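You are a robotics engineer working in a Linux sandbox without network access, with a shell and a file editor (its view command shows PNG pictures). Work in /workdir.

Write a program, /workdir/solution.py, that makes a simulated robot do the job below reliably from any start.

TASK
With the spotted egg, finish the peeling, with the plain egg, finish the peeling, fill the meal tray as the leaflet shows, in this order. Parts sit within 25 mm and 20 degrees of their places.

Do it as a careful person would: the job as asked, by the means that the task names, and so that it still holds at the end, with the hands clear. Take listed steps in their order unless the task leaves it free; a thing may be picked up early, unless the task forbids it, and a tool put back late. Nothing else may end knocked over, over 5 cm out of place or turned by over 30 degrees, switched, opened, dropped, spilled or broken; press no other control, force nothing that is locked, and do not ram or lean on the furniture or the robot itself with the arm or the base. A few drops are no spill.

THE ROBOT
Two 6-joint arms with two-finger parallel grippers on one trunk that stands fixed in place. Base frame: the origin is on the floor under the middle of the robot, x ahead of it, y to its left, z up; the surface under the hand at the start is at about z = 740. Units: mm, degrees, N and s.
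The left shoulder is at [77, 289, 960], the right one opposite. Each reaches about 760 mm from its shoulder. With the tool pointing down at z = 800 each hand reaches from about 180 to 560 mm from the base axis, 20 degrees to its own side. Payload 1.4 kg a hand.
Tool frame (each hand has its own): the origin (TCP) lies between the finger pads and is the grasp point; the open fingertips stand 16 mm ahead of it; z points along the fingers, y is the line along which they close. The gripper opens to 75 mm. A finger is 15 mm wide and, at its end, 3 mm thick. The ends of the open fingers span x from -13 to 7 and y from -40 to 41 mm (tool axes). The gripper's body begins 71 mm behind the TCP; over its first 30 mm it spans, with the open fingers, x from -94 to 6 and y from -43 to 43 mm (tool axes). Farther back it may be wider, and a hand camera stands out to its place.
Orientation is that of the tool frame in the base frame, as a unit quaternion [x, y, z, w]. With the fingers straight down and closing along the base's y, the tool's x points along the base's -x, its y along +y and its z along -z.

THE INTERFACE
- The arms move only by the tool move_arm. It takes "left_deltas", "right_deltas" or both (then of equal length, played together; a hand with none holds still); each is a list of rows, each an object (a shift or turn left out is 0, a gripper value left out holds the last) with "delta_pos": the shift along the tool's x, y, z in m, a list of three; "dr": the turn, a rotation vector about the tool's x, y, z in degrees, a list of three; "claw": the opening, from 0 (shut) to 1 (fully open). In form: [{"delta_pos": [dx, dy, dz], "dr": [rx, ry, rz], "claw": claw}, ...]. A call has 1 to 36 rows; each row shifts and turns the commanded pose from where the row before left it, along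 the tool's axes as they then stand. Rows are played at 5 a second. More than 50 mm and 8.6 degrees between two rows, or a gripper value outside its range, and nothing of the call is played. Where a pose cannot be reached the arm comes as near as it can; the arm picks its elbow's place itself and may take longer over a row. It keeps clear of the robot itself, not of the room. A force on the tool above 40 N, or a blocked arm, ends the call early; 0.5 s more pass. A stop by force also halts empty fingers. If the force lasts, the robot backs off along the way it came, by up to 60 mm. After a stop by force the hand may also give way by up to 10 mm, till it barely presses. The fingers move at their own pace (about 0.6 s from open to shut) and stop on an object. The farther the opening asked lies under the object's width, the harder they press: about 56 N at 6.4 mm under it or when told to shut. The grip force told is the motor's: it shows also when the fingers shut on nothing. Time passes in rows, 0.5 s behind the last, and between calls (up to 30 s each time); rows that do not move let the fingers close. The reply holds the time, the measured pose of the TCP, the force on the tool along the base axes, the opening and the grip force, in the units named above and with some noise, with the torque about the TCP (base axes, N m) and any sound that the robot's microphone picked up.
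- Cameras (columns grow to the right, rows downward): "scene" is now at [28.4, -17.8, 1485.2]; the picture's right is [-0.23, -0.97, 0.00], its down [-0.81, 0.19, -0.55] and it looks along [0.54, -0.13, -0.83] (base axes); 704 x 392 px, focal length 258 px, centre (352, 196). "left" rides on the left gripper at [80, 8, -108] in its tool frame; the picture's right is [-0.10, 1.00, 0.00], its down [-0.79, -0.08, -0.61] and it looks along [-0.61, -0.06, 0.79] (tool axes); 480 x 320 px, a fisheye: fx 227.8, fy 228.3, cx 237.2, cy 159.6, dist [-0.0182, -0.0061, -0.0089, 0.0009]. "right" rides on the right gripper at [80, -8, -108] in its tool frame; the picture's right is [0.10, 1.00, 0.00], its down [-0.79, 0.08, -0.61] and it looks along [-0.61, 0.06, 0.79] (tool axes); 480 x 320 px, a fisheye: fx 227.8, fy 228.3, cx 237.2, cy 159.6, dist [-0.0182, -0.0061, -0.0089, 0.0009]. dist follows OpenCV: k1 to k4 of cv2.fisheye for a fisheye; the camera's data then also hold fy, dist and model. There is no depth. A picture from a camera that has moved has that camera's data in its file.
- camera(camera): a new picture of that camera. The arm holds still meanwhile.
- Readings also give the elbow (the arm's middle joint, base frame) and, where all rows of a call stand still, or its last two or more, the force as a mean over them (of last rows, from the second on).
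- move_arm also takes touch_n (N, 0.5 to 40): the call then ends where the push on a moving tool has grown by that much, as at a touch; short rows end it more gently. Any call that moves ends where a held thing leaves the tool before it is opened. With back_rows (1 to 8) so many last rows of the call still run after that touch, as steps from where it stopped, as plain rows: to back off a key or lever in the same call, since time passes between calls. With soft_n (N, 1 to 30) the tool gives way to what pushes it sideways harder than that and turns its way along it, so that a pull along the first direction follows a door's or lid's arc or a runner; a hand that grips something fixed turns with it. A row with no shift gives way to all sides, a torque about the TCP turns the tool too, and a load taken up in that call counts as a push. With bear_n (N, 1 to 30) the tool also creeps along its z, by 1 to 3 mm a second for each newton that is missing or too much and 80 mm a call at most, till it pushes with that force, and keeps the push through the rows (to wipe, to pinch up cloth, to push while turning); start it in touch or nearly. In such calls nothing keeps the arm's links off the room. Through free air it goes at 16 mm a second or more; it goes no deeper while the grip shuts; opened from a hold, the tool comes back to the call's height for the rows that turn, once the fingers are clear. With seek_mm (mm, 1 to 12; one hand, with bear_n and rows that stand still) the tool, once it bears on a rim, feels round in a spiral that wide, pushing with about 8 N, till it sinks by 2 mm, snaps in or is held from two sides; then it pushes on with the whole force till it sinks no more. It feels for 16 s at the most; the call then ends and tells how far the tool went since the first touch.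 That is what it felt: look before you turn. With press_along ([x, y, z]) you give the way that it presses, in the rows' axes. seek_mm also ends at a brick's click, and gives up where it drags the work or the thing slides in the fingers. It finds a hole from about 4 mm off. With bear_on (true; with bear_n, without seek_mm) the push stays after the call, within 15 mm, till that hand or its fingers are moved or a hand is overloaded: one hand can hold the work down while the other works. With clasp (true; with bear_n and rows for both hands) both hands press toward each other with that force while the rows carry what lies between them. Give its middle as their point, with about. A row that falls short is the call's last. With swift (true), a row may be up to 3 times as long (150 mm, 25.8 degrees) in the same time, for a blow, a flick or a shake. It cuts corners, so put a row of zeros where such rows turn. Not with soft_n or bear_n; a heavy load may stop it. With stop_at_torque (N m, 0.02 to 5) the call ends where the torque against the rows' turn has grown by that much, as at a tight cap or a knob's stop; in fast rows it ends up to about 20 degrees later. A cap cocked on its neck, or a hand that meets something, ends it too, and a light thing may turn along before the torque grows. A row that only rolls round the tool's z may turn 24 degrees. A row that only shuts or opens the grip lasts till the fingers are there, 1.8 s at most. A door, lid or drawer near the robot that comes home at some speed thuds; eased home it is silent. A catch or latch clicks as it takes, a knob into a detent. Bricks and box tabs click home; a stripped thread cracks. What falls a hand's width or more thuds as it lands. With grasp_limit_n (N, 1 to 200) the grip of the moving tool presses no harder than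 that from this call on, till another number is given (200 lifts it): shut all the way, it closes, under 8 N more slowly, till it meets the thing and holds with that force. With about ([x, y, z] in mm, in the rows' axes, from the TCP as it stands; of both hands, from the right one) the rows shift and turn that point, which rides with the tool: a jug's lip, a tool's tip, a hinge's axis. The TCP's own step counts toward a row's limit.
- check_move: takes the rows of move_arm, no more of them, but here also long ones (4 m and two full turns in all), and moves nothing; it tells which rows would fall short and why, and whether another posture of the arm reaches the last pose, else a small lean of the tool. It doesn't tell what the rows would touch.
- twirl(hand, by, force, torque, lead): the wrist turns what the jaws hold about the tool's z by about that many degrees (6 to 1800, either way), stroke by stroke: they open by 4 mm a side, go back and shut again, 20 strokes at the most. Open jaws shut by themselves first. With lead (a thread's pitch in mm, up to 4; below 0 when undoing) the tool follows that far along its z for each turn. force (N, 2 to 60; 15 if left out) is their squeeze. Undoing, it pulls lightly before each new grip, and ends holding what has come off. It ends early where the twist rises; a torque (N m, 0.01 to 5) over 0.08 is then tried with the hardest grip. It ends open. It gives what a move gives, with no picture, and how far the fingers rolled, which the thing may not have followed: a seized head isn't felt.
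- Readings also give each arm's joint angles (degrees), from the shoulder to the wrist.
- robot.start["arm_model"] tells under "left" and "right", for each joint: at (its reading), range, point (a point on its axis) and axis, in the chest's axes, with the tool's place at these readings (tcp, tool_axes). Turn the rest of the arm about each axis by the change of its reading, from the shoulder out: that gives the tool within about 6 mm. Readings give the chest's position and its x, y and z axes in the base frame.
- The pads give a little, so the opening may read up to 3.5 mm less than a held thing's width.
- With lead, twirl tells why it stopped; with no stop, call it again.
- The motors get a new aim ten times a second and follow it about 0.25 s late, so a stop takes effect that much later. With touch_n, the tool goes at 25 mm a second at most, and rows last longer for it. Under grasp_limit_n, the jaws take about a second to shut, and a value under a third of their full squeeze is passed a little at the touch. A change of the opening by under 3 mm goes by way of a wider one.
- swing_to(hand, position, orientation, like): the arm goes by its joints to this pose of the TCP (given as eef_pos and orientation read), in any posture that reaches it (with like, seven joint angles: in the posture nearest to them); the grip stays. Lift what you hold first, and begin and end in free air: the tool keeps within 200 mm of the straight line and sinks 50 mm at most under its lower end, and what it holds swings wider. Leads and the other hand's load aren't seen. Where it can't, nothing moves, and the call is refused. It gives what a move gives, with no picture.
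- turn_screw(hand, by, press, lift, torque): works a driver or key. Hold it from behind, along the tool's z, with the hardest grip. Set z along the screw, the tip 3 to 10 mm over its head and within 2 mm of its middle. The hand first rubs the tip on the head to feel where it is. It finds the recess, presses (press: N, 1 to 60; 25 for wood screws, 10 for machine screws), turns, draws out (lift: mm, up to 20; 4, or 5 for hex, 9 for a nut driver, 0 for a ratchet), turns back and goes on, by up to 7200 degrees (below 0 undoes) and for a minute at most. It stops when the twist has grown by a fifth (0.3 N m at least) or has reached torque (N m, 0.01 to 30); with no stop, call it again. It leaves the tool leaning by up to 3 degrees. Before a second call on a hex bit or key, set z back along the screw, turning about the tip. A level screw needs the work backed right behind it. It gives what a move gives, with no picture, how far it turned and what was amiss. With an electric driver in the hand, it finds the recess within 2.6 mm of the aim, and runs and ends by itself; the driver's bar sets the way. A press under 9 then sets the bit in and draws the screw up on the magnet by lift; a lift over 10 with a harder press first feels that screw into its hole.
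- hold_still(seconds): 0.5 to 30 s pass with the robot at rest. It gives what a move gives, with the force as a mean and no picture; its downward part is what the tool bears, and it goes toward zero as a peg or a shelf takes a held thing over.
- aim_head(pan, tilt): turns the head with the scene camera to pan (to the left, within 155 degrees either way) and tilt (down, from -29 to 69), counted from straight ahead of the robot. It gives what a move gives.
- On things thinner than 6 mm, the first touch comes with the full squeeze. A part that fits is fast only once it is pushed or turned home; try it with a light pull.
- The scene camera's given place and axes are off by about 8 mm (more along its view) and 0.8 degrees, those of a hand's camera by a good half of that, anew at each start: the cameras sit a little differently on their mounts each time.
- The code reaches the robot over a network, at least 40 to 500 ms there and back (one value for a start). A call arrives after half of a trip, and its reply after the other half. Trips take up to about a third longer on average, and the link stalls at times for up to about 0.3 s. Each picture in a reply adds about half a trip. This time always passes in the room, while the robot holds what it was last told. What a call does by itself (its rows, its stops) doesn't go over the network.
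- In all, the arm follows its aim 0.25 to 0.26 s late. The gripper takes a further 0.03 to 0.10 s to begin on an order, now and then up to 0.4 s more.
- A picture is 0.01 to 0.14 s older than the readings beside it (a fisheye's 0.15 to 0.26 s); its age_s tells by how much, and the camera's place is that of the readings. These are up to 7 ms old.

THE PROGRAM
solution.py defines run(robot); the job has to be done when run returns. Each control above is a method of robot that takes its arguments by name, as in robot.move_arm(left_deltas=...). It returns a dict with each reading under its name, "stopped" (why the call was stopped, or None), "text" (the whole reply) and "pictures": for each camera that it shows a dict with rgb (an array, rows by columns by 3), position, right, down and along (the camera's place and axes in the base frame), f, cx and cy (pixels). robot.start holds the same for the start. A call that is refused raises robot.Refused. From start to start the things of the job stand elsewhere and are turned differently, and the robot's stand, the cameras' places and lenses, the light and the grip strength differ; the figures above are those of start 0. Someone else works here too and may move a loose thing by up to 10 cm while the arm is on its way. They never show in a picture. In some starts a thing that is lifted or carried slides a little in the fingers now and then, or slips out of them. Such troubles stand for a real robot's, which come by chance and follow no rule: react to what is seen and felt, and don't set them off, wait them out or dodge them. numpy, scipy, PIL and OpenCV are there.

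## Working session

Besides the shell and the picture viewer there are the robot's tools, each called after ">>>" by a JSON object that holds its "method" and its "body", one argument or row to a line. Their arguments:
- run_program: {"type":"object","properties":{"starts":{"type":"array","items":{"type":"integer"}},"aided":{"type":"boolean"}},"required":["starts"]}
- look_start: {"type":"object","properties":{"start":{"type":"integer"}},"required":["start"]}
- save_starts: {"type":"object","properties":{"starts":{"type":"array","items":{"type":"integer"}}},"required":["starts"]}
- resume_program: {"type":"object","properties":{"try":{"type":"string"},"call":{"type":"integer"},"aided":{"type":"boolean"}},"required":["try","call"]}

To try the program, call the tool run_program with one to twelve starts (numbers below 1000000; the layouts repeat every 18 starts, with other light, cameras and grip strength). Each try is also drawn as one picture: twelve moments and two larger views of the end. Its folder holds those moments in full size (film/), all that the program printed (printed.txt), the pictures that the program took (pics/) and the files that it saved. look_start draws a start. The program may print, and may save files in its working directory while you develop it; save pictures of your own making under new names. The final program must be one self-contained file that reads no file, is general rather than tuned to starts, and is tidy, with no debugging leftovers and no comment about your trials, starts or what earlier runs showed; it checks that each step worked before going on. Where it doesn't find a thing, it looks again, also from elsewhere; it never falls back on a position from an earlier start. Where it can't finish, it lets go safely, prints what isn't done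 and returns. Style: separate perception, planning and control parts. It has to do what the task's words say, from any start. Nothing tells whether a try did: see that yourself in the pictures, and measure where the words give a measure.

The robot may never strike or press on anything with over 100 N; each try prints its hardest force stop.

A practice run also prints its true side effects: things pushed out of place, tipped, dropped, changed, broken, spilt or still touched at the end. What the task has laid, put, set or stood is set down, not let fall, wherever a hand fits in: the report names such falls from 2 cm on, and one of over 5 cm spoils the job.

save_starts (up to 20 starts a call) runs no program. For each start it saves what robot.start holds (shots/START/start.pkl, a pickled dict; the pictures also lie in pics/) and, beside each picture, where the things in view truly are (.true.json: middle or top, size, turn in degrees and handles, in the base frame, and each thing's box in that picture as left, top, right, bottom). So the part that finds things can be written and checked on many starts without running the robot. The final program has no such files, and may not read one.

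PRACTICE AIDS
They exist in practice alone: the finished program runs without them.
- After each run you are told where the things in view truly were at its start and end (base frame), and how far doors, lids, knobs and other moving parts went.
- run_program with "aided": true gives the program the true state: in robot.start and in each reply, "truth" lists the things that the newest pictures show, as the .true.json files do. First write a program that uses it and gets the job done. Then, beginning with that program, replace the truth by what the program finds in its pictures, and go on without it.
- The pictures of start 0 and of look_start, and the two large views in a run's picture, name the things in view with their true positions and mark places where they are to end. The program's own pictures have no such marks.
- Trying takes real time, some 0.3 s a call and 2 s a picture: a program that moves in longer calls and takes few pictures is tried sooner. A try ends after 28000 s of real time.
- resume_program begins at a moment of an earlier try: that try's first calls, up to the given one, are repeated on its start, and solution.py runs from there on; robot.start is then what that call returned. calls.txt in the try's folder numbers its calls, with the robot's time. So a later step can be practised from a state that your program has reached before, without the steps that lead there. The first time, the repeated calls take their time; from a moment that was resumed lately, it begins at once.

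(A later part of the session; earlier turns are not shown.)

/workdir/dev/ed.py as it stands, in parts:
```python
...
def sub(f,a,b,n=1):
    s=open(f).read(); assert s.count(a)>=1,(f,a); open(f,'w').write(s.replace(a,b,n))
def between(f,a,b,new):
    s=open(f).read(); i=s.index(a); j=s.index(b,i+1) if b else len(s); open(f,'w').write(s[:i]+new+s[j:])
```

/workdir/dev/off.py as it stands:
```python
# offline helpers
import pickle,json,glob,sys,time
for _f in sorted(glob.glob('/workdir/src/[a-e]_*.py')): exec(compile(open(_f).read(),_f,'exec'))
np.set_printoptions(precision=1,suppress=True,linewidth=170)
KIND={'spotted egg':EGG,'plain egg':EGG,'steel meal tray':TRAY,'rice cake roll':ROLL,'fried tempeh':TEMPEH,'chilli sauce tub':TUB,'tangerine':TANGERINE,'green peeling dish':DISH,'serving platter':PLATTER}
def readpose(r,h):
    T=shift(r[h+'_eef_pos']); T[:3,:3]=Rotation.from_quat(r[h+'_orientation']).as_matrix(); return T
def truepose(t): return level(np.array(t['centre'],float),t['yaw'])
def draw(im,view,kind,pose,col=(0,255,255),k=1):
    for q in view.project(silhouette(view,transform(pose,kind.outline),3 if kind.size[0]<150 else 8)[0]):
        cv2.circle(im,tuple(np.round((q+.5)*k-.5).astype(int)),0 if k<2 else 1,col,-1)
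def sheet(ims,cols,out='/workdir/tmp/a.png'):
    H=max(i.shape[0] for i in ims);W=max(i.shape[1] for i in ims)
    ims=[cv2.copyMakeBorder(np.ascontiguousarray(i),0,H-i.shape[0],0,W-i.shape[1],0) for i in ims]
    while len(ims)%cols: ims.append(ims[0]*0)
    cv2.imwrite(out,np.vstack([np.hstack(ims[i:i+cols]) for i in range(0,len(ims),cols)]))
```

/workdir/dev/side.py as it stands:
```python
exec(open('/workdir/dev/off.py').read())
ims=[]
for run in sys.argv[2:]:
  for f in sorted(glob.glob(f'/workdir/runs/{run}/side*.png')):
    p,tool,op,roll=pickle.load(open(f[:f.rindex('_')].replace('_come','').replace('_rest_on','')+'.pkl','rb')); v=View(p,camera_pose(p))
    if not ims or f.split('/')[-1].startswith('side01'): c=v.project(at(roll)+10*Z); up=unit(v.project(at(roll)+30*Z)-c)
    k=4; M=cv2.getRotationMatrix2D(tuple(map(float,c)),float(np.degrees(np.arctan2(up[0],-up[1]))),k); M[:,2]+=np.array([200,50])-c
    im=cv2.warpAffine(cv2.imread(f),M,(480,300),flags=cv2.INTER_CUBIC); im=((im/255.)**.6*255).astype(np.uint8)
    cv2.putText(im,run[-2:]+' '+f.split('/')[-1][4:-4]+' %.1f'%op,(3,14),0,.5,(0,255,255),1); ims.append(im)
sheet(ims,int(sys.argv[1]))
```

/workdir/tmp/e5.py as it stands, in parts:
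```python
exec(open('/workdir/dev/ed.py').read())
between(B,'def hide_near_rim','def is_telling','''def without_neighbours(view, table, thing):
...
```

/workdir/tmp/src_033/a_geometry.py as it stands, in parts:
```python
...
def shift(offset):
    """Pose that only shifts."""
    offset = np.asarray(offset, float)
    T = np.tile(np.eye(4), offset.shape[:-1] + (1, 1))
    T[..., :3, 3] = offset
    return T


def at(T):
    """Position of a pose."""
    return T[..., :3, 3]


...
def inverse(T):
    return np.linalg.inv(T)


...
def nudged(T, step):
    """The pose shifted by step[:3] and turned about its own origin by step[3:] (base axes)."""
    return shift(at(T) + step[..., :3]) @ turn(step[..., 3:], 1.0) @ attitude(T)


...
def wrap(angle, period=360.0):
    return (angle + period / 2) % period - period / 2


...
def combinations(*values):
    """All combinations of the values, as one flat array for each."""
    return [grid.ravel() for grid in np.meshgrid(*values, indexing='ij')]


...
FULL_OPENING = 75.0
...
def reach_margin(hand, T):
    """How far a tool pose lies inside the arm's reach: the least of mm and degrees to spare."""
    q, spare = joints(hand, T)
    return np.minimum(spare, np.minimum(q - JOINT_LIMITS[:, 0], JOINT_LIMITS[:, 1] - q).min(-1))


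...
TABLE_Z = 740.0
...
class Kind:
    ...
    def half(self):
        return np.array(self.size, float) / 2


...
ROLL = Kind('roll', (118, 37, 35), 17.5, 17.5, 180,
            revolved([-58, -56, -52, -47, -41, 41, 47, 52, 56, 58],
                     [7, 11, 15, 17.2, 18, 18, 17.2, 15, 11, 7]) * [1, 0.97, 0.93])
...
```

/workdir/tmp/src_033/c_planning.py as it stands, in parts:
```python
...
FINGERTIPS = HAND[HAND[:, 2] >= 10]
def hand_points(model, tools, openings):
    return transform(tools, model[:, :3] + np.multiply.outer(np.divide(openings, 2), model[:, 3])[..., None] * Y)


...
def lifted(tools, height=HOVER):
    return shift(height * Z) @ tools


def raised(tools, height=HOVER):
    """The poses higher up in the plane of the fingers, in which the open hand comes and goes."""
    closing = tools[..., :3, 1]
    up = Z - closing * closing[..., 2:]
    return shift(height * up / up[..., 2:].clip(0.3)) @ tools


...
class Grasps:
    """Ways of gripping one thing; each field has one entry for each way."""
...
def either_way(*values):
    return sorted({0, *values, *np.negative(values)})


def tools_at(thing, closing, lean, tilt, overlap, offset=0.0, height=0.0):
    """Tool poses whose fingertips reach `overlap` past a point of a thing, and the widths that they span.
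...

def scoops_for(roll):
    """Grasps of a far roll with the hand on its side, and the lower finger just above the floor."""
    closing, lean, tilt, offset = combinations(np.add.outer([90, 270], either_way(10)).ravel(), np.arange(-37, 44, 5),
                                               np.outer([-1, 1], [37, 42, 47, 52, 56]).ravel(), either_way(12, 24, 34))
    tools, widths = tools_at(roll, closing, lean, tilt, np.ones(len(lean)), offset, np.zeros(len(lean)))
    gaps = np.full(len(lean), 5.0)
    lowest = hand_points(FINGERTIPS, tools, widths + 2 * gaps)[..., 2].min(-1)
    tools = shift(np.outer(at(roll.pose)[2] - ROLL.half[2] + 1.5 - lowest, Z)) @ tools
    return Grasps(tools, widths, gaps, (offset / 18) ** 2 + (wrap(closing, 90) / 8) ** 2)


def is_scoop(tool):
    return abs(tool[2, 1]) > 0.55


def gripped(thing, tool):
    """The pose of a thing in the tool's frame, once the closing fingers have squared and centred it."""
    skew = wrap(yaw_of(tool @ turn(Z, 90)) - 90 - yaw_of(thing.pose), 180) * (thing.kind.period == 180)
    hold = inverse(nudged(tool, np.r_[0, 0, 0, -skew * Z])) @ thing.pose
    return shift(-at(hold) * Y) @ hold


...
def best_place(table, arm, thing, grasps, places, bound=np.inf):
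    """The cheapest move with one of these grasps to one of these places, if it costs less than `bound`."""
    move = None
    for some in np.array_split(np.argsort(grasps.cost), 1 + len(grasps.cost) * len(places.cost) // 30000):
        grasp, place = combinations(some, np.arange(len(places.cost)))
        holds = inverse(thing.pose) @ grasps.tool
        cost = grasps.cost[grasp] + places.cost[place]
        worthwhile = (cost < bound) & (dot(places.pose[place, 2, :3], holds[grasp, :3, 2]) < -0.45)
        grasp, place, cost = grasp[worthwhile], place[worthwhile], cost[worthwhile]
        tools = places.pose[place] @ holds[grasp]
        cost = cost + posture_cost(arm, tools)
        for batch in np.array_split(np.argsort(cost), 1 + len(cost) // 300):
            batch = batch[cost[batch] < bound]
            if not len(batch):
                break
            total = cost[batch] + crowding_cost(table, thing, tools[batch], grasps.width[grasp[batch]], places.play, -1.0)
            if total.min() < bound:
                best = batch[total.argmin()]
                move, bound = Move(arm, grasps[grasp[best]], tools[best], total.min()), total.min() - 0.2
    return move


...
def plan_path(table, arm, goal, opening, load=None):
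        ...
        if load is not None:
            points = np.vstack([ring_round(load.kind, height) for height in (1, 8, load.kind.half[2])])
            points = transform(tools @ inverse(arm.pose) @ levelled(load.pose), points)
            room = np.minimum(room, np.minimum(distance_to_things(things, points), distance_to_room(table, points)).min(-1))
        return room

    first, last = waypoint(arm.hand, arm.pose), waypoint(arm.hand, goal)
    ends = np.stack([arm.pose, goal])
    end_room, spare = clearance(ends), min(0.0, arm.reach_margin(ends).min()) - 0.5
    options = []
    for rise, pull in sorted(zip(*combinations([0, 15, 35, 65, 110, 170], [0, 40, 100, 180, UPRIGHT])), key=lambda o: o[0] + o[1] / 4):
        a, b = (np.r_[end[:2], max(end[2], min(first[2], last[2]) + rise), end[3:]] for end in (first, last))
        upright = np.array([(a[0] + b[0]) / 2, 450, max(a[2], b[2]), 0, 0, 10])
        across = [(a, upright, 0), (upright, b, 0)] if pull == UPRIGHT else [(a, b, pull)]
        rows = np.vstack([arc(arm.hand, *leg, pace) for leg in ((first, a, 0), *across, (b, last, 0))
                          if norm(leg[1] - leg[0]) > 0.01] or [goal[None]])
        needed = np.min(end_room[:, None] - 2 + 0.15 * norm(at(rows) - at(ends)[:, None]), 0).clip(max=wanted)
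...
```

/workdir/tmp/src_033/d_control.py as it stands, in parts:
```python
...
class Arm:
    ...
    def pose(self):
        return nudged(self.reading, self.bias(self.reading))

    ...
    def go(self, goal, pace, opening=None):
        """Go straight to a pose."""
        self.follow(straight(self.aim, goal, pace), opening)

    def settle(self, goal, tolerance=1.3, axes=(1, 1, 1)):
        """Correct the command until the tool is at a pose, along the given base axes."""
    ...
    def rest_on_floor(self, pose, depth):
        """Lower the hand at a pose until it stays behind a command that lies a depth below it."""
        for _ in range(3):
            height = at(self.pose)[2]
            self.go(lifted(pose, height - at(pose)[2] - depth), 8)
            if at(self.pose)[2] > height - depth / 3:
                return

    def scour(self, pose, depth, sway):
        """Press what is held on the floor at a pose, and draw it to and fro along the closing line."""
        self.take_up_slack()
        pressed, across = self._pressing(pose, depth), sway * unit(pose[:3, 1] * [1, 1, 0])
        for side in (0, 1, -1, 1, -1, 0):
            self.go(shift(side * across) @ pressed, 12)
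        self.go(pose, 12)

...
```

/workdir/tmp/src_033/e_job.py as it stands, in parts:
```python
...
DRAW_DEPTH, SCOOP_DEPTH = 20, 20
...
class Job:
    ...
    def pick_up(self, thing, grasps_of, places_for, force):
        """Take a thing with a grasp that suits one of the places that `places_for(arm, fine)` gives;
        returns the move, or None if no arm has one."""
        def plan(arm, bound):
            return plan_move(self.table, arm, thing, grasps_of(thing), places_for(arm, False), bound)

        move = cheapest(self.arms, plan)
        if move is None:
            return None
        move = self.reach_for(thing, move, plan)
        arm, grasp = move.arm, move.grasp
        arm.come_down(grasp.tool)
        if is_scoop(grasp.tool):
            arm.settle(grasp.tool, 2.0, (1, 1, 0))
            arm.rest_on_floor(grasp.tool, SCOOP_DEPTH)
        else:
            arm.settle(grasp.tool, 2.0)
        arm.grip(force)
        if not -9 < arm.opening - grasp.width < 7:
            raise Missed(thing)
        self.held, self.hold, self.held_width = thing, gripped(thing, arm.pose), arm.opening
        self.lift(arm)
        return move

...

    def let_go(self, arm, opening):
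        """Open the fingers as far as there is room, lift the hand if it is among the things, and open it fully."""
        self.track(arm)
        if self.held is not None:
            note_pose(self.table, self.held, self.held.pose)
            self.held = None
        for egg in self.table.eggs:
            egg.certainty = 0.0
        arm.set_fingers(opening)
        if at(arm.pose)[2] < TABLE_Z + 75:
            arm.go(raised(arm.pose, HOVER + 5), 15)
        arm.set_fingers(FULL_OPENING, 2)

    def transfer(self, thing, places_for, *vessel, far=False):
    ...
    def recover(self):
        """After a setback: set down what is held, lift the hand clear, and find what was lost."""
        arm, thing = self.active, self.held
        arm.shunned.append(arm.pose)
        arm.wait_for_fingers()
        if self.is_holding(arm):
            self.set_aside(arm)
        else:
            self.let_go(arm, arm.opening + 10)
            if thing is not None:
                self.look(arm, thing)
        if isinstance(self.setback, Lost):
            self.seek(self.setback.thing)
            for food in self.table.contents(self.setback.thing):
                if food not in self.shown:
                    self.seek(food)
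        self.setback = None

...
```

```bash
cd /workdir; ls runs | tail -12; python dev/side.py 3 036_start89; cat runs/036_start89/trace.txt | head -60; cat runs/036_start89/moves.txt | tail -80 | cut -c1-220
```

```text
030_start35
031_start35
031_start53
032_start35
033_start35
033_start53
033_start71
033_start89
034_start89
035_start89
036_start71
036_start89
  3 t4 survey cpu4.1 dish(-12,-4,0;1) tray(-11,1,0;0) plat(-10,3,0;-0) firs(-7,3,-0;-1) seco(-10,1,-0;-1) tub(-7,3,0;0) spot(-9,-2,0;12)~-4 plai(-9,0,0;20)~-4 temp(-8,2,0;-1) tang(-8,4,0;0) leaflet [742.4  17.3   0. ]
  3 t4 plan cpu0.0 None
  6 t15 look#0 r[493, -68, 875](r491 c0 l18 t0) bias [ 1.5  1.6 -3. ] by [ 1.5  1.6 -3. ] tray(0,-3,0;3) cpu0.9
  6 t15 plan cpu0.0 None
  9 t20 look#1 r[615, -72, 858](r599 c0 l39 t1) bias [ 9.4  2.3 -2.5] by [3.6 1.  0.4] tray(4,-8,0;3) seco(5,1,-0;2) cpu0.9
 10 t27 observer l[690, 60, 815](r674 c-79 l54 t45) [715.8 191.9 812.5]
 12 t37 plan cpu0.9 16.8 r[702, -47, 772](r690 c52 l38 t-42) -> r[598, -349, 777](r540 c20 l36 t-34) gap5
 15 t46 look#2 r[654, -35, 828](r650 c50 l37 t-41) bias [11.2  2.4 -2.3] by [-0.2  0.   0. ] seco(9,3,-0;2) cpu0.5
 18 t51 look#3 r[654, -60, 828](r640 c61 l24 t-42) bias [ 9.9  2.8 -2.7] by [-0.4  0.5 -0.3] tray(9,-9,0;2) seco(9,-0,-0;2) cpu0.9
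 22 t58 look#4 r[681, -58, 801](r666 c62 l27 t-41) bias [10.3  2.7 -2.7] by [-0.  0.  0.] seco(10,0,-0;2) cpu0.3
 24 t62 down r[710, -58, 778](r693 c62 l28 t-42) miss [ 3.1  0.9  5.9  0.3 -0.3  0. ]
 27 t65 rested r[713, -56, 773](r696 c62 l29 t-44) miss [ 6.   2.6  1.   0.9 -2.2 -0. ] aim [ -6.   -2.6 -18.7]
 29 t69    >> ['stopped in row 2 (right hand): the held thing left the tool; the commanded pose is now the measured one']
 29 t69 SETBACK the right arm stopped: stopped in row 2 (right hand): the held thing left the tool; the commanded pose is now the measured one
 30 t70    >> ['stopped in row 1 (right hand): the held thing left the tool; the commanded pose is now the measured one']
 30 t70 SETBACK the right arm stopped: stopped in row 1 (right hand): the held thing left the tool; the commanded pose is now the measured one
 34 t77 let go 10.0
 34 t77 plan cpu0.6 20.5 r[706, -71, 772](r685 c64 l28 t-41) -> r[582, -359, 777](r525 c30 l27 t-34) gap5
 37 t80 look#5 r[657, -61, 833](r642 c61 l28 t-42) bias [10.5  2.7 -2.7] by [ 0.1 -0.1  0. ] tray(10,-8,0;2) seco(9,1,-0;2) cpu0.9
 41 t96 look#6 r[667, -57, 834](r653 c-110 l-12 t52) bias [14.   2.3 -2.8] by [ 0.4 -0.   0. ] seco(5,5,-0;3) cpu0.2
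 45 t102 look#7 r[696, -72, 801](r675 c-108 l-12 t52) bias [14.   2.1 -2.9] by [ 0.1 -0.  -0. ] seco(6,2,-0;3) cpu0.2
 47 t107 down r[732, -76, 771](r708 c-106 l-12 t51) miss [-1.5  0.2 -1.6  0.   0.8  0.6]
 49 t109 rested r[738, -74, 769](r715 c-106 l-13 t52) miss [ 5.3  2.  -3.8  0.9 -0.8  0.9] aim [ -5.3  -2.  -17.8]
 52 t113 grip 30 r[740, -74, 765](r716 c-106 l-13 t53) opening 35.2 force 27.5
 57 t122 look#8 r[608, -353, 818](r550 c-109 l-10 t42) bias [14.7  0.5 -3.5] by [ 3.3 -0.  -0. ] temp(1,3,0;2) held seco(1,5,2;7) [ 0.4  0.2  3.7 -0.5  6.6 -0.9] cpu0.4
 63 t134 let go 50.7
 65 t135 look#9 r[587, -330, 842](r527 c-116 l-10 t39) bias [14.8  1.5 -4. ] by [ 0.2  0.9 -0.4] plat(4,6,0;2) seco(4,9,-0;3) temp(1,6,0;3) cpu0.7
 68 t150 end pics 16 cpu 20
1 11 l[258, 467, 981](r259 c-5 l0 t0) cmd-read [ 1.5  3.  -1.4 -0.2 -0.1  0.1] trim [0. 0. 0. 0. 0. 0.] open 74.9 F [-0.1, 0.1, 0.6] j [-39.2, 6.7, 0.0, 97.2, 76.0, 90.2, -4.3]
4 20 r[492, -68, 873](r490 c0 l14 t0) cmd-read [ 0.2  0.6 -0.1  0.  -0.1  0. ] trim [0. 0. 0. 0. 0. 0.] open 74.7 F [-3.4, -2.8, -0.6] j [28.2, 49.0, 0.0, 58.6, 57.4, 89.9, -0.1]
5 1 r[493, -68, 874](r491 c0 l15 t0) cmd-read [-0.4  0.2 -0.8 -0.   0.  -0. ] trim [0. 0. 0. 0. 0. 0.] open 74.7 F [-0.2, -1.0, -0.6] j [28.2, 49.0, 0.0, 58.4, 57.5, 90.0, 0.0]
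7 5 r[615, -72, 855](r599 c0 l39 t0) cmd-read [ 2.9 -0.9 -5.  -0.  -0.1 -0.2] trim [0. 0. 0. 0. 0. 0.] open 74.7 F [-3.6, -1.6, -0.1] j [22.4, 57.1, 0.0, 54.7, 31.5, 90.1, 0.1]
8 1 r[615, -72, 855](r599 c0 l39 t0) cmd-read [ 2.8 -0.7 -5.2 -0.1 -0.1 -0.1] trim [0. 0. 0. 0. 0. 0.] open 74.7 F [-0.5, -0.9, -0.4] j [22.3, 57.1, 0.0, 54.7, 31.5, 90.1, 0.1]
10 25 r[262, -470, 981](r264 c5 l0 t0) cmd-read [-2.2 -0.1 -0.8  0.1  0.2 -0.2] trim [0. 0. 0. 0. 0. 0.] open 74.7 F [0.3, 0.0, 0.5] j [-39.4, 10.4, 0.0, 93.3, 79.2, 90.0, -4.5]
12 37 l[694, 61, 821](r677 c-79 l54 t45) cmd-read [-4.1 -1.3 -6.4 -0.2  0.6 -0.2] trim [0. 0. 0. 0. 0. 0.] open 74.9 F [-1.1, 0.7, 0.7] j [11.5, 74.5, 0.0, 44.5, 14.2, 36.4, -88.3]
13 29 r[654, -35, 828](r650 c50 l37 t-41) cmd-read [ 0.9  1.3 -1.2  0.2 -0.3  0.2] trim [0. 0. 0. 0. 0. 0.] open 74.7 F [-0.6, -0.3, 0.7] j [26.1, 59.4, 0.0, 69.2, 0.9, 84.8, -60.9]
14 1 r[654, -35, 828](r650 c50 l37 t-41) cmd-read [ 0.9  1.3 -1.3  0.2 -0.3  0.2] trim [0. 0. 0. 0. 0. 0.] open 74.7 F [-1.3, 0.2, 0.3] j [26.1, 59.4, 0.0, 69.2, 0.9, 84.8, -60.9]
16 3 r[654, -60, 828](r640 c62 l23 t-42) cmd-read [ 2.2 -3.1 -1.  -0.3  0.2 -0.1] trim [0. 0. 0. 0. 0. 0.] open 74.7 F [0.3, -0.1, 0.2] j [25.6, 60.0, 0.0, 64.6, 11.5, 89.7, -68.0]
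17 1 r[654, -60, 828](r640 c62 l23 t-42) cmd-read [ 2.1 -3.1 -0.9 -0.3  0.2 -0.1] trim [0. 0. 0. 0. 0. 0.] open 74.7 F [-1.7, -0.4, -0.4] j [25.6, 60.0, 0.0, 64.6, 11.5, 89.7, -68.0]
19 2 r[656, -55, 829](r644 c61 l27 t-41) cmd-read [ 1.9 -1.7 -2.4  0.2 -0.   0.1] trim [ 2.1 -3.1 -0.9 -0.3  0.2 -0.1] open 47.2 F [1.9, -0.2, -0.1] j [24.9, 60.1, 0.0, 64.4, 10.9, 85.9, -68.3]
20 4 r[681, -58, 801](r666 c62 l27 t-41) cmd-read [ 2.1 -1.3 -2.2  0.2  0.1  0. ] trim [ 2.1 -3.1 -0.9 -0.3  0.2 -0.1] open 47.2 F [-1.4, -0.2, 0.3] j [23.5, 69.0, 0.0, 53.3, 13.0, 85.0, -69.3]
21 1 r[681, -58, 801](r666 c62 l27 t-41) cmd-read [ 2.  -1.2 -2.4  0.2  0.1  0. ] trim [ 2.1 -3.1 -0.9 -0.3  0.2 -0.1] open 47.2 F [-1.6, -0.8, -0.1] j [23.5, 69.0, 0.0, 53.3, 13.0, 85.0, -69.3]
23 1 r[682, -56, 801](r668 c62 l27 t-42) cmd-read [ 0.7 -1.  -2.   0.4  0.1 -0.1] trim [ 2.  -1.2 -2.4  0.2  0.1  0. ] open 47.2 F [-1.5, -0.6, 0.8] j [23.6, 69.3, 0.0, 52.8, 12.9, 84.6, -69.2]
24 7 r[710, -58, 778](r693 c62 l28 t-42) cmd-read [-1.  -2.1 -8.2 -0.1  0.4  0. ] trim [ 2.  -1.2 -2.4  0.2  0.1  0. ] open 47.2 F [0.0, 0.3, 0.9] j [22.3, 82.8, 0.0, 30.9, 21.0, 83.4, -69.9]
26 1 r[707, -58, 774](r691 c62 l28 t-42) cmd-read [-1.3 -2.4 -4.6 -0.4  1.   0. ] trim [-0.7 -2.  -2.4 -0.1  0.3  0. ] open 47.1 F [-0.6, -0.8, 1.5] j [22.3, 81.1, 0.0, 35.5, 17.7, 83.6, -69.9]
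27 4 r[713, -56, 773](r696 c62 l29 t-44) cmd-read [ -6.7  -4.6 -20.7  -0.9   2.6  -0.1] trim [-0.7 -2.  -2.4 -0.1  0.3  0. ] open 47.1 F [-2.9, -0.9, 2.1] j [22.3, 82.3, 0.0, 34.6, 15.8, 83.6, -70.0]
29 2 r[721, -52, 781](r705 c61 l30 t-46) cmd-read [-14.5  -8.8 -28.1  -1.2   5.3  -0.6] trim [0. 0. 0. 0. 0. 0.] open 7.1 F [-3.6, -0.8, 1.2] j [22.5, 82.9, 0.0, 33.4, 13.8, 83.8, -70.8]
30 2 r[718, -56, 776](r701 c62 l30 t-45) cmd-read [ 2.9  3.8  4.4  0.1 -1.2  0.1] trim [0. 0. 0. 0. 0. 0.] open 0.0 F [-2.0, 0.3, -0.8] j [22.2, 82.5, 0.0, 34.5, 14.2, 83.5, -70.6]
31 2 r[718, -56, 776](r701 c62 l30 t-45) cmd-read [-0.1  0.1 -0.1  0.   0.   0. ] trim [0. 0. 0. 0. 0. 0.] open 0.0 F [-1.4, -1.1, -0.1] j [22.2, 82.5, 0.0, 34.5, 14.2, 83.5, -70.6]
32 3 r[717, -56, 777](r701 c61 l30 t-45) cmd-read [ 0.5  0.  -0.9 -0.1  0.2  0.1] trim [0. 0. 0. 0. 0. 0.] open 10.1 F [0.0, 1.1, -0.5] j [22.3, 82.1, 0.0, 35.3, 13.7, 83.6, -70.6]
33 9 r[654, -49, 830](r644 c60 l29 t-44) cmd-read [ 2.7  1.4  6.7  0.3 -0.9 -0.2] trim [0. 0. 0. 0. 0. 0.] open 10.1 F [-0.5, -0.4, -0.9] j [25.6, 58.2, 0.0, 70.3, 3.3, 86.1, -68.7]
34 2 r[656, -48, 835](r647 c59 l30 t-45) cmd-read [ 0.1  0.8  2.1  0.2 -0.3  0.1] trim [0. 0. 0. 0. 0. 0.] open 74.9 F [0.4, 0.3, 0.3] j [25.6, 58.2, 0.0, 69.6, 3.4, 86.4, -68.4]
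35 1 r[657, -61, 833](r642 c61 l28 t-42) cmd-read [-0.4 -4.4 -5.6 -0.2  0.8  0.1] trim [0. 0. 0. 0. 0. 0.] open 74.9 F [-1.2, -0.4, -0.2] j [24.2, 58.5, 0.0, 67.4, 8.3, 85.1, -68.8]
36 1 r[657, -61, 833](r642 c61 l28 t-42) cmd-read [-0.5 -4.1 -5.7 -0.2  0.8  0.3] trim [0. 0. 0. 0. 0. 0.] open 74.9 F [-0.5, -0.8, -1.2] j [24.2, 58.5, 0.0, 67.4, 8.3, 85.1, -68.8]
39 47 r[666, -58, 832](r653 c-110 l-12 t52) cmd-read [-1.   1.1 -4.2 -0.1  0.2  0.1] trim [0. 0. 0. 0. 0. 0.] open 74.9 F [-1.0, 0.1, -0.8] j [18.6, 58.6, 0.0, 75.6, -4.0, 92.5, 99.5]
40 1 r[667, -57, 833](r653 c-110 l-12 t52) cmd-read [-1.5  0.1 -5.3 -0.1  0.4  0. ] trim [0. 0. 0. 0. 0. 0.] open 74.9 F [-0.4, -0.6, -0.2] j [18.7, 58.6, 0.0, 75.6, -4.2, 92.5, 99.6]
42 3 r[652, -73, 827](r634 c-109 l-12 t51) cmd-read [ 1.  -2.4  0.9 -0.1  0.   0.1] trim [-1.5  0.1 -5.3 -0.1  0.4  0. ] open 47.0 F [1.2, 0.7, -0.4] j [17.4, 55.7, 0.0, 82.5, -7.5, 91.1, 98.6]
43 6 r[696, -72, 801](r675 c-108 l-12 t52) cmd-read [-0.8 -1.7 -5.2 -0.2  0.6  0.5] trim [-1.5  0.1 -5.3 -0.1  0.4  0. ] open 47.0 F [-2.0, -0.5, 0.3] j [16.1, 68.1, 0.0, 64.3, -2.3, 90.3, 98.0]
44 1 r[696, -72, 801](r675 c-108 l-12 t52) cmd-read [-0.9 -1.7 -5.4 -0.2  0.6  0.5] trim [-1.5  0.1 -5.3 -0.1  0.4  0. ] open 47.0 F [-2.2, -0.9, 0.5] j [16.1, 68.1, 0.0, 64.3, -2.3, 90.3, 98.0]
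46 1 r[697, -78, 800](r674 c-107 l-12 t51) cmd-read [-1.  -0.5 -4.6 -0.4  0.5  0.6] trim [-0.9 -1.7 -5.4 -0.2  0.6  0.5] open 47.0 F [-3.1, -0.7, 0.2] j [15.3, 68.2, 0.0, 64.2, -2.0, 89.4, 97.5]
47 8 r[732, -76, 771](r708 c-106 l-12 t51) cmd-read [ 0.6 -1.9 -3.9 -0.3 -0.2 -0.1] trim [-0.9 -1.7 -5.4 -0.2  0.6  0.5] open 47.0 F [-2.1, -0.6, 1.5] j [14.5, 84.3, 0.0, 36.9, 10.0, 88.2, 96.6]
49 5 r[738, -74, 769](r715 c-106 l-13 t52) cmd-read [ -6.2  -3.7 -23.   -1.1   1.4  -0.4] trim [-0.9 -1.7 -5.4 -0.2  0.6  0.5] open 46.6 F [-4.1, -0.4, 2.4] j [14.4, 87.5, 0.0, 32.3, 9.7, 87.6, 96.6]
51 2 r[740, -75, 765](r716 c-106 l-13 t53) cmd-read [ -7.7  -2.6 -18.5  -1.1   1.9  -0.2] trim [-0.9 -1.7 -5.4 -0.2  0.6  0.5] open 35.0 F [-6.3, -1.6, 2.1] j [14.3, 88.3, 0.0, 32.0, 8.6, 87.9, 96.6]
52 2 r[740, -74, 765](r716 c-106 l-13 t53) cmd-read [ -7.7  -3.4 -18.9  -1.    2.   -0.1] trim [-0.9 -1.7 -5.4 -0.2  0.6  0.5] open 35.2 F [-0.4, -0.6, 1.8] j [14.4, 88.3, 0.0, 32.0, 8.6, 87.9, 96.6]
54 9 r[733, -77, 788](r708 c-105 l-11 t50) cmd-read [ 6.4  1.1 15.1  0.8 -1.9  0.3] trim [-0.9 -1.7 -5.4 -0.2  0.6  0.5] open 35.2 F [3.1, 1.7, -1.9] j [14.3, 82.4, 0.0, 36.5, 12.5, 87.8, 96.3]
55 17 r[608, -353, 814](r550 c-109 l-10 t42) cmd-read [ 6.9 -2.2 10.5  0.  -2.  -0.1] trim [0. 0. 3. 0. 0. 0.] open 35.2 F [0.4, -0.3, -0.6] j [-9.9, 43.5, 0.0, 102.5, -5.9, 90.5, 100.5]
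56 1 r[608, -353, 814](r550 c-109 l-10 t42) cmd-read [ 6.9 -2.3 10.6  0.  -2.  -0.1] trim [0. 0. 3. 0. 0. 0.] open 35.2 F [0.1, -0.7, -1.1] j [-9.9, 43.5, 0.0, 102.5, -5.9, 90.5, 100.5]
58 2 r[615, -356, 824](r557 c-111 l-8 t38) cmd-read [ 7.2  0.   4.4 -0.  -0.9 -0.1] trim [ 6.9 -2.3 10.6  0.  -2.  -0.1] open 35.2 F [-0.6, 1.2, -0.6] j [-8.7, 43.8, 0.0, 96.5, 3.8, 94.7, 104.1]
59 2 r[615, -355, 808](r557 c-111 l-7 t38) cmd-read [ 6.9 -0.6  4.4 -0.1 -1.2 -0.2] trim [ 6.9 -2.3 10.6  0.  -2.  -0.1] open 35.2 F [1.3, -0.4, 0.2] j [-8.6, 46.0, 0.0, 96.5, 1.9, 94.7, 104.1]
60 7 r[621, -354, 778](r563 c-112 l-7 t38) cmd-read [ 1.2 -0.4 -2.  -0.1 -0.3  0.2] trim [ 6.9 -0.6  4.4 -0.1 -1.2 -0.2] open 35.2 F [0.2, -1.3, 0.2] j [-8.2, 51.1, 0.0, 95.0, -1.7, 95.4, 104.7]
61 3 r[622, -354, 778](r564 c-112 l-7 t38) cmd-read [ 0.3 -0.2 -1.9  0.1 -0.1  0.2] trim [ 6.9 -0.6  4.4 -0.1 -1.2 -0.2] open 50.8 F [-0.6, 0.5, -0.6] j [-8.2, 51.2, 0.0, 94.9, -1.9, 95.4, 104.7]
62 8 r[588, -331, 842](r529 c-115 l-9 t40) cmd-read [-2.3 -0.9  0.8 -0.4  0.5  0. ] trim [ 6.9 -0.6  4.4 -0.1 -1.2 -0.2] open 50.8 F [2.2, 0.5, -0.1] j [-5.7, 36.0, 0.0, 106.9, -0.1, 96.8, 107.0]
63 2 r[587, -330, 842](r527 c-115 l-8 t40) cmd-read [-0.8 -1.8  1.1 -0.2  0.3 -0.1] trim [ 6.9 -0.6  4.4 -0.1 -1.2 -0.2] open 75.0 F [0.5, 0.3, -1.4] j [-5.7, 35.8, 0.0, 107.2, -0.1, 96.8, 107.0]
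64 1 r[587, -330, 842](r527 c-115 l-8 t40) cmd-read [-0.7 -1.8  1.1 -0.2  0.3 -0.1] trim [ 6.9 -0.6  4.4 -0.1 -1.2 -0.2] open 75.0 F [1.2, -0.2, -0.7] j [-5.6, 35.8, 0.0, 107.2, -0.1, 96.8, 107.0]
67 37 l[263, 471, 982](r265 c-5 l0 t0) cmd-read [-2.9 -0.8 -1.9 -0.5  0.2  0.2] trim [0. 0. 0. 0. 0. 0.] open 74.9 F [0.4, 1.1, 0.1] j [-39.2, 7.5, 0.0, 96.1, 75.9, 90.2, -4.4]
68 19 r[261, -470, 977](r262 c4 l0 t0) cmd-read [-0.7 -0.1  2.7 -0.5  0.5  0.3] trim [0. 0. 0. 0. 0. 0.] open 75.0 F [2.3, -0.2, 1.1] j [-40.0, 10.6, 0.0, 94.0, 78.8, 89.2, -4.7]
```

View /workdir/tmp/a.png

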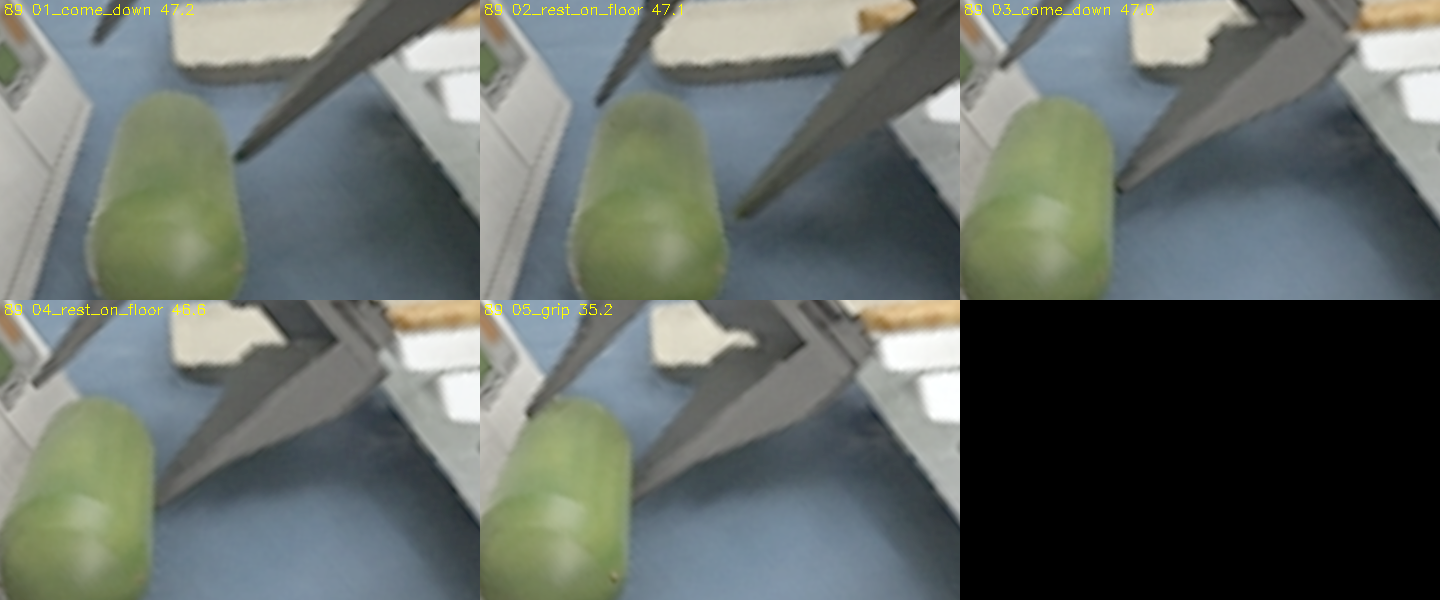

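```bash
cd /workdir; grep -n "ROLL =" -A2 src/a_geometry.py; cat > tmp/e1.py <<'EOF'
exec(open('/workdir/dev/ed.py').read())
between(C, 'def scoops_for(roll):', 'def is_scoop(tool):', '''def scoops_for(roll):
    """Grasps of a far roll with the hand on its side and wide open, the lower finger at the roll's foot."""
    closing, lean, tilt, offset = combinations(np.add.outer([90, 270], either_way(10)).ravel(), np.arange(-37, 44, 5),
                                               np.outer([-1, 1], [37, 42, 47, 52, 56]).ravel(), either_way(12, 24, 34))
    tools, widths = tools_at(roll, closing, lean, tilt, np.ones(len(lean)), offset, np.zeros(len(lean)))
    gaps = (FULL_OPENING - 3 - widths) / 2
    tools = tools @ shift(np.outer(np.sign(tools[:, 2, 1]) * (gaps - 1.5), Y))
    lowest = hand_points(FINGERTIPS, tools, widths + 2 * gaps)[..., 2].min(-1)
    tools = raised(tools, (at(roll.pose)[2] - ROLL.half[2] + 1.5 - lowest)[:, None])
    return Grasps(tools, widths, gaps, (offset / 18) ** 2 + (wrap(closing, 90) / 8) ** 2)


''')
sub(C, """        holds = inverse(thing.pose) @ grasps.tool
""", """        holds = inverse(centred(inverse(grasps.tool) @ thing.pose))
""")
sub(C, """def gripped(thing, tool):""", """def centred(holds):
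    \"\"\"Poses in the tool's frame, moved to the middle between the fingers.\"\"\"
    return shift(-at(holds) * Y) @ holds


def gripped(thing, tool):""")
sub(C, """    hold = inverse(nudged(tool, np.r_[0, 0, 0, -skew * Z])) @ thing.pose
    return shift(-at(hold) * Y) @ hold
""", """    return centred(inverse(nudged(tool, np.r_[0, 0, 0, -skew * Z])) @ thing.pose)
""")
sub(C, "min(0.0, arm.reach_margin(ends).min()) - 0.5", "min(5.0, arm.reach_margin(ends).min()) - 0.5")
sub(D, """    def scour(self, pose, depth, sway):""", """    def scoop(self, pose, depth, opening):
        \"\"\"Rest the lower finger on the floor at a pose, and work it under what lies before it:
        the fingers close step by step to an opening, and the hand follows them down.\"\"\"
        self.rest_on_floor(pose, depth)
        for narrower in np.linspace(self.opening, opening, 5)[1:]:
            self.go(lifted(self.aim, abs(pose[2, 1]) * (narrower - self.opening) / 2), 2, narrower)

    def scour(self, pose, depth, sway):""")
sub(E, """            arm.settle(grasp.tool, 2.0, (1, 1, 0))
            arm.rest_on_floor(grasp.tool, SCOOP_DEPTH)
""", """            arm.scoop(grasp.tool, SCOOP_DEPTH, grasp.width + 4)
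""")
sub(E, """    def let_go(self, arm, opening):
        \"\"\"Open the fingers as far as there is room, lift the hand if it is among the things, and open it fully.\"\"\"""",
"""    def let_go(self, arm, opening, pressed=False):
        \"\"\"Open the fingers as far as there is room, lift the hand if it is among the things, and open it fully.
        A hand that may be `pressed` on something goes straight up first, so as not to drag it along.\"\"\"""")
sub(E, """        if at(arm.pose)[2] < TABLE_Z + 75:
            arm.go(raised""", """        if at(arm.pose)[2] < TABLE_Z + 75:
            if pressed:
                arm.go(lifted(arm.pose, 20), 12)
            arm.go(raised""")
sub(E, """            self.let_go(arm, arm.opening + 10)
            if thing is not None:""", """            self.let_go(arm, arm.opening + 10, pressed=True)
            if thing is not None:""")
EOF
python tmp/e1.py; cat tmp/t8.py; cat dev/trace.py | head -80
```

```text
232:ROLL = Kind('roll', (118, 37, 35), 17.5, 17.5, 180,
233-            revolved([-58, -56, -52, -47, -41, 41, 47, 52, 56, 58],
234-                     [7, 11, 15, 17.2, 18, 18, 17.2, 15, 11, 7]) * [1, 0.97, 0.93])
exec(open('/workdir/dev/plan.py').read()); _t=table_of
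exec(open('/workdir/dev/state.py').read())
rng=np.random.default_rng(0)
def trial(s,dx,dy,dyaw,b,leaf=0):
    tb=_t(s); nearer_roll_first(tb); r=named(tb,'second roll'); f=named(tb,'first roll'); f.pose=meal_place(tb,f)
    for e in tb.eggs: e.pose=meal_place(tb,e)
    r.pose=shift([dx,dy,0])@r.pose@turn(Z,dyaw); tb.leaflet=shift([leaf,0,0])@tb.leaflet; push_back_leaflet(tb,r)
    arms=[BiasedArm(h,b) for h in SIDE]
    n=nearer_places(tb,r); g=grasps_for(r,True); t=time.time()
    m=cheapest(arms,lambda a,bd: plan_move(tb,a,r,g,n,bd))
    feas=[sum((x.cost<PINCHED).sum() for _,x in feasible_grasps(tb,a,r,g)) for a in arms]
    print(s,at(r.pose),'%.0f'%yaw_of(r.pose),'leaf %.0f'%at(tb.leaflet)[0],b[2:5],feas,'cpu%.1f'%(time.time()-t),None if m is None else '%.1f %s %s -> %s'%(m.cost,m.arm.hand,ang(m.arm.hand,m.grasp.tool),ang(m.arm.hand,m.place)))
if __name__=='__main__':
  for dx in (-45,-35,-25,-15,-8,0,8,16,24):
    for b in (np.zeros(6),np.array([0,0,8,1.6,-2.3,0]),np.array([0,0,-3,-1,2.3,0])):
        trial(17,dx,0,0,b)


# ---- development trace
import time as _time, pickle as _pickle, traceback as _tb
np.set_printoptions(precision=1, suppress=True, linewidth=200)
_LOG = open('trace.txt', 'w', buffering=1); _LOOKS = []; _S = {'t': 0, 'truth': None, 'pics': 0, 'calls': 0}
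_KIND = {'spotted egg':EGG,'plain egg':EGG,'steel meal tray':TRAY,'rice cake roll':ROLL,'fried tempeh':TEMPEH,'chilli sauce tub':TUB,'tangerine':TANGERINE,'green peeling dish':DISH,'serving platter':PLATTER}
def _log(*a): print('%3d t%.0f' % (_S['calls'], _S['t']), *a, file=_LOG)
def _ang(h, T):
    z, x, y = Rotation.from_matrix((T @ turn(Y, 180))[:3, :3]).as_euler('ZXY', degrees=True)
    return '%s%s(r%d c%d l%d t%d)' % (h[0], np.round(at(T)).astype(int).tolist(), norm((at(T) - arm_base(h))[:2]), wrap(z - azimuth(h, at(T))), -y, x)
class _Robot:
    def __init__(s, r): s.r = r; s.start = r.start; s.Refused = r.Refused
    def __getattr__(s, n):
        def call(**k):
            _S['calls'] += 1
            r = getattr(s.r, n)(**k); _S['t'] = r.get('t', _S['t'])
            if n == 'camera': _S['truth'] = r.get('truth'); _S['pics'] += 1; _S['picture'] = r['pictures'][k['camera']]
            x = [l for l in r['text'].split('\n') if not l.startswith(('t:', 'left_', 'right_', 'chest', 'head pan', 'left joints', 'right joints', 'stops so far'))]
            if x and n == 'move_arm': _log('   >>', x)
            return r
        return call
def _wrap(cls, name, after):
    f = getattr(cls, name) if cls else globals()[name]
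    def g(*a, **k):
        t = _time.process_time(); r = f(*a, **k); after(r, _time.process_time() - t, *a, **k); return r
    setattr(cls, name, g) if cls else globals().__setitem__(name, g)
def _err(th):
    c = [t for t in _S['truth'] or [] if _KIND.get(t['name']) is th.kind and (th.kind is not EGG or t['name'] == th.name)]
    if not c: return '%s%s' % (th.name[:4], np.round(at(th.pose)[:2]).astype(int).tolist())
    t = min(c, key=lambda t: norm(np.subtract(t['centre'], at(th.pose))))
    return '%s(%.0f,%.0f,%.0f;%.0f)' % (th.name[:4], *(at(th.pose) - t['centre']), wrap(yaw_of(th.pose) - t['yaw'], th.kind.period) if th.kind.period else 0) + ('~%.0f' % (np.degrees(np.arccos(np.clip(th.pose[2, :3] @ [0, -.375, .927], -1, 1))) - t['tilt']) if th.kind is EGG else '')
_look0 = Job.look; _insp0 = inspect; _alook0 = Arm.look; _take0 = Arm._take
def _take(s, r): s.reply = r; _take0(s, r)
Arm._take = _take
_cor0 = Arm.correct
def _cor(s, *a): _S['bias'] = s.bias(s.reading); _cor0(s, *a)
Arm.correct = _cor
def inspect(view, *a):
    r = _insp0(view, *a); _S['seen'] = (view, r[0]); return r
def _look(s, arm, *wanted):
    before = {t.name: t.pose for t in s.table.things}; hold = s.hold; t = _time.process_time(); cal = bool(arm.gaugings); _S['seen'] = None
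    try: return _look0(s, arm, *wanted)
    finally:
      if _S['seen']:
        view, shown = _S['seen']; bias = _S['bias']; view = view.moved(arm.pose @ inverse(nudged(arm.reading, bias)))
        _LOOKS.append(dict(picture={k: v for k, v in _S['picture'].items() if k != 'rgb'}, jpg=cv2.imencode('.png', view.rgb[..., ::-1])[1], hand=arm.hand, reading=arm.reading, opening=arm.opening, bias0=bias, bias=arm.bias(arm.reading), cam=view.pose,
            before=before, after={t.name: t.pose for t in s.table.things}, shown=[t.name for t in shown], wanted=[t.name for t in wanted], held=s.held and s.held.name, hold0=hold, hold=s.hold, truth=_S['truth'], leaflet=s.table.leaflet, calibrated=cal, tint=view.tint, litter=s.table.litter.astype(np.uint8)))
        _log('look#%d' % (len(_LOOKS) - 1), _ang(arm.hand, arm.pose), 'bias', arm.bias(arm.reading)[2:5], 'by', (arm.bias(arm.reading) - bias)[2:5], *map(_err, shown), *['MISSING ' + w.name for w in wanted if w not in shown],
             *(['held', _err(s.held), 'same' if s.hold is hold else step_between(hold, s.hold)] if s.held else []), 'cpu%.1f' % (_time.process_time() - t))
Job.look = _look
_wrap(None, 'cheapest', lambda r, t, *a: _log('plan cpu%.1f' % t, r and r.grasp and '%.1f %s -> %s gap%.0f' % (r.cost, _ang(r.arm.hand, r.grasp.tool), _ang(r.arm.hand, r.place), r.grasp.gap)))
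_wrap(None, 'survey', lambda r, t, v, tb, *w: _log('survey cpu%.1f' % t, *map(_err, r), 'leaflet', tb.leaflet is not None and np.r_[at(tb.leaflet)[:2], yaw_of(tb.leaflet)]))
_wrap(None, 'litter_at', lambda r, t, tb, p, rad: rad == 36 and _log('area', r))
_wrap(Arm, 'grip', lambda r, t, s, f: _log('grip', f, _ang(s.hand, s.pose), 'opening', s.opening, 'force', s.reply[s.hand + '_grasp_force']))
_wrap(Arm, 'stroke_down', lambda r, t, s, *a: _log('pressed %.1f' % r, _ang(s.hand, s.pose), 'opening', s.opening))
_sc0 = Arm.scour
def _sc(s, p, *a):
    go = s.go; got = []
    def g(*a): go(*a); d = at(s.pose) - at(p); y = unit(p[:3, 1] * [1, 1, 0]); got.append('%.0f/%.0f/%.0f(%.1f)' % (dot(d, y), dot(d, np.cross(Z, y)), d[2], s.opening))
    s.go = g
    try: _sc0(s, p, *a)
    finally: del s.go; _log('scoured', _ang(s.hand, s.pose), *got)
Arm.scour = _sc
_dr0 = Arm.draw
def _dr(s, p, *a):
    go = s.go; got = []
    def g(*a): go(*a); got.append(str(at(s.pose) - at(p)))
    s.go = g
    try: _dr0(s, p, *a)
    finally: del s.go; _log('drew', at(a[0]) - at(p), *got[-3:-1])
Arm.draw = _dr
_wrap(Arm, 'rest_on_floor', lambda r, t, s, g, d: _log('rested', _ang(s.hand, s.pose), 'miss', step_between(g, s.pose), 'aim', at(s.aim) - at(s.pose)))
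_wrap(Arm, 'come_down', lambda r, t, s, g: _log('down', _ang(s.hand, s.pose), 'miss', step_between(g, s.pose)))
for _n in ('rub_flanks', 'scour_egg'): _wrap(Job, _n, lambda r, t, s, e, *w: _log('RUB', e.name, np.array(list(w[-1].values())), 'up', e.pose[2, :3] * 10))
_wrap(Job, 'let_go', lambda r, t, s, a, o: _log('let go %.1f' % o))
_wrap(Job, 'serve', lambda r, t, s, f, *a: _log('SERVED', f.name, f.pose is not None and step_between(meal_place(s.table, f), levelled(f.pose))[[0, 1, 5]]))
_wrap(Job, 'peel', lambda r, t, s, e: _log('PEELED', e.name, r))
_wrap(Job, 'draw_nearer', lambda r, t, s, e: _log('DRAWN', e.name, r, at(e.pose), yaw_of(e.pose)))
_wrap(None, 'relay_places', lambda r, t, *a: _log('relay cpu%.1f' % t, r and len(r.cost)))
```

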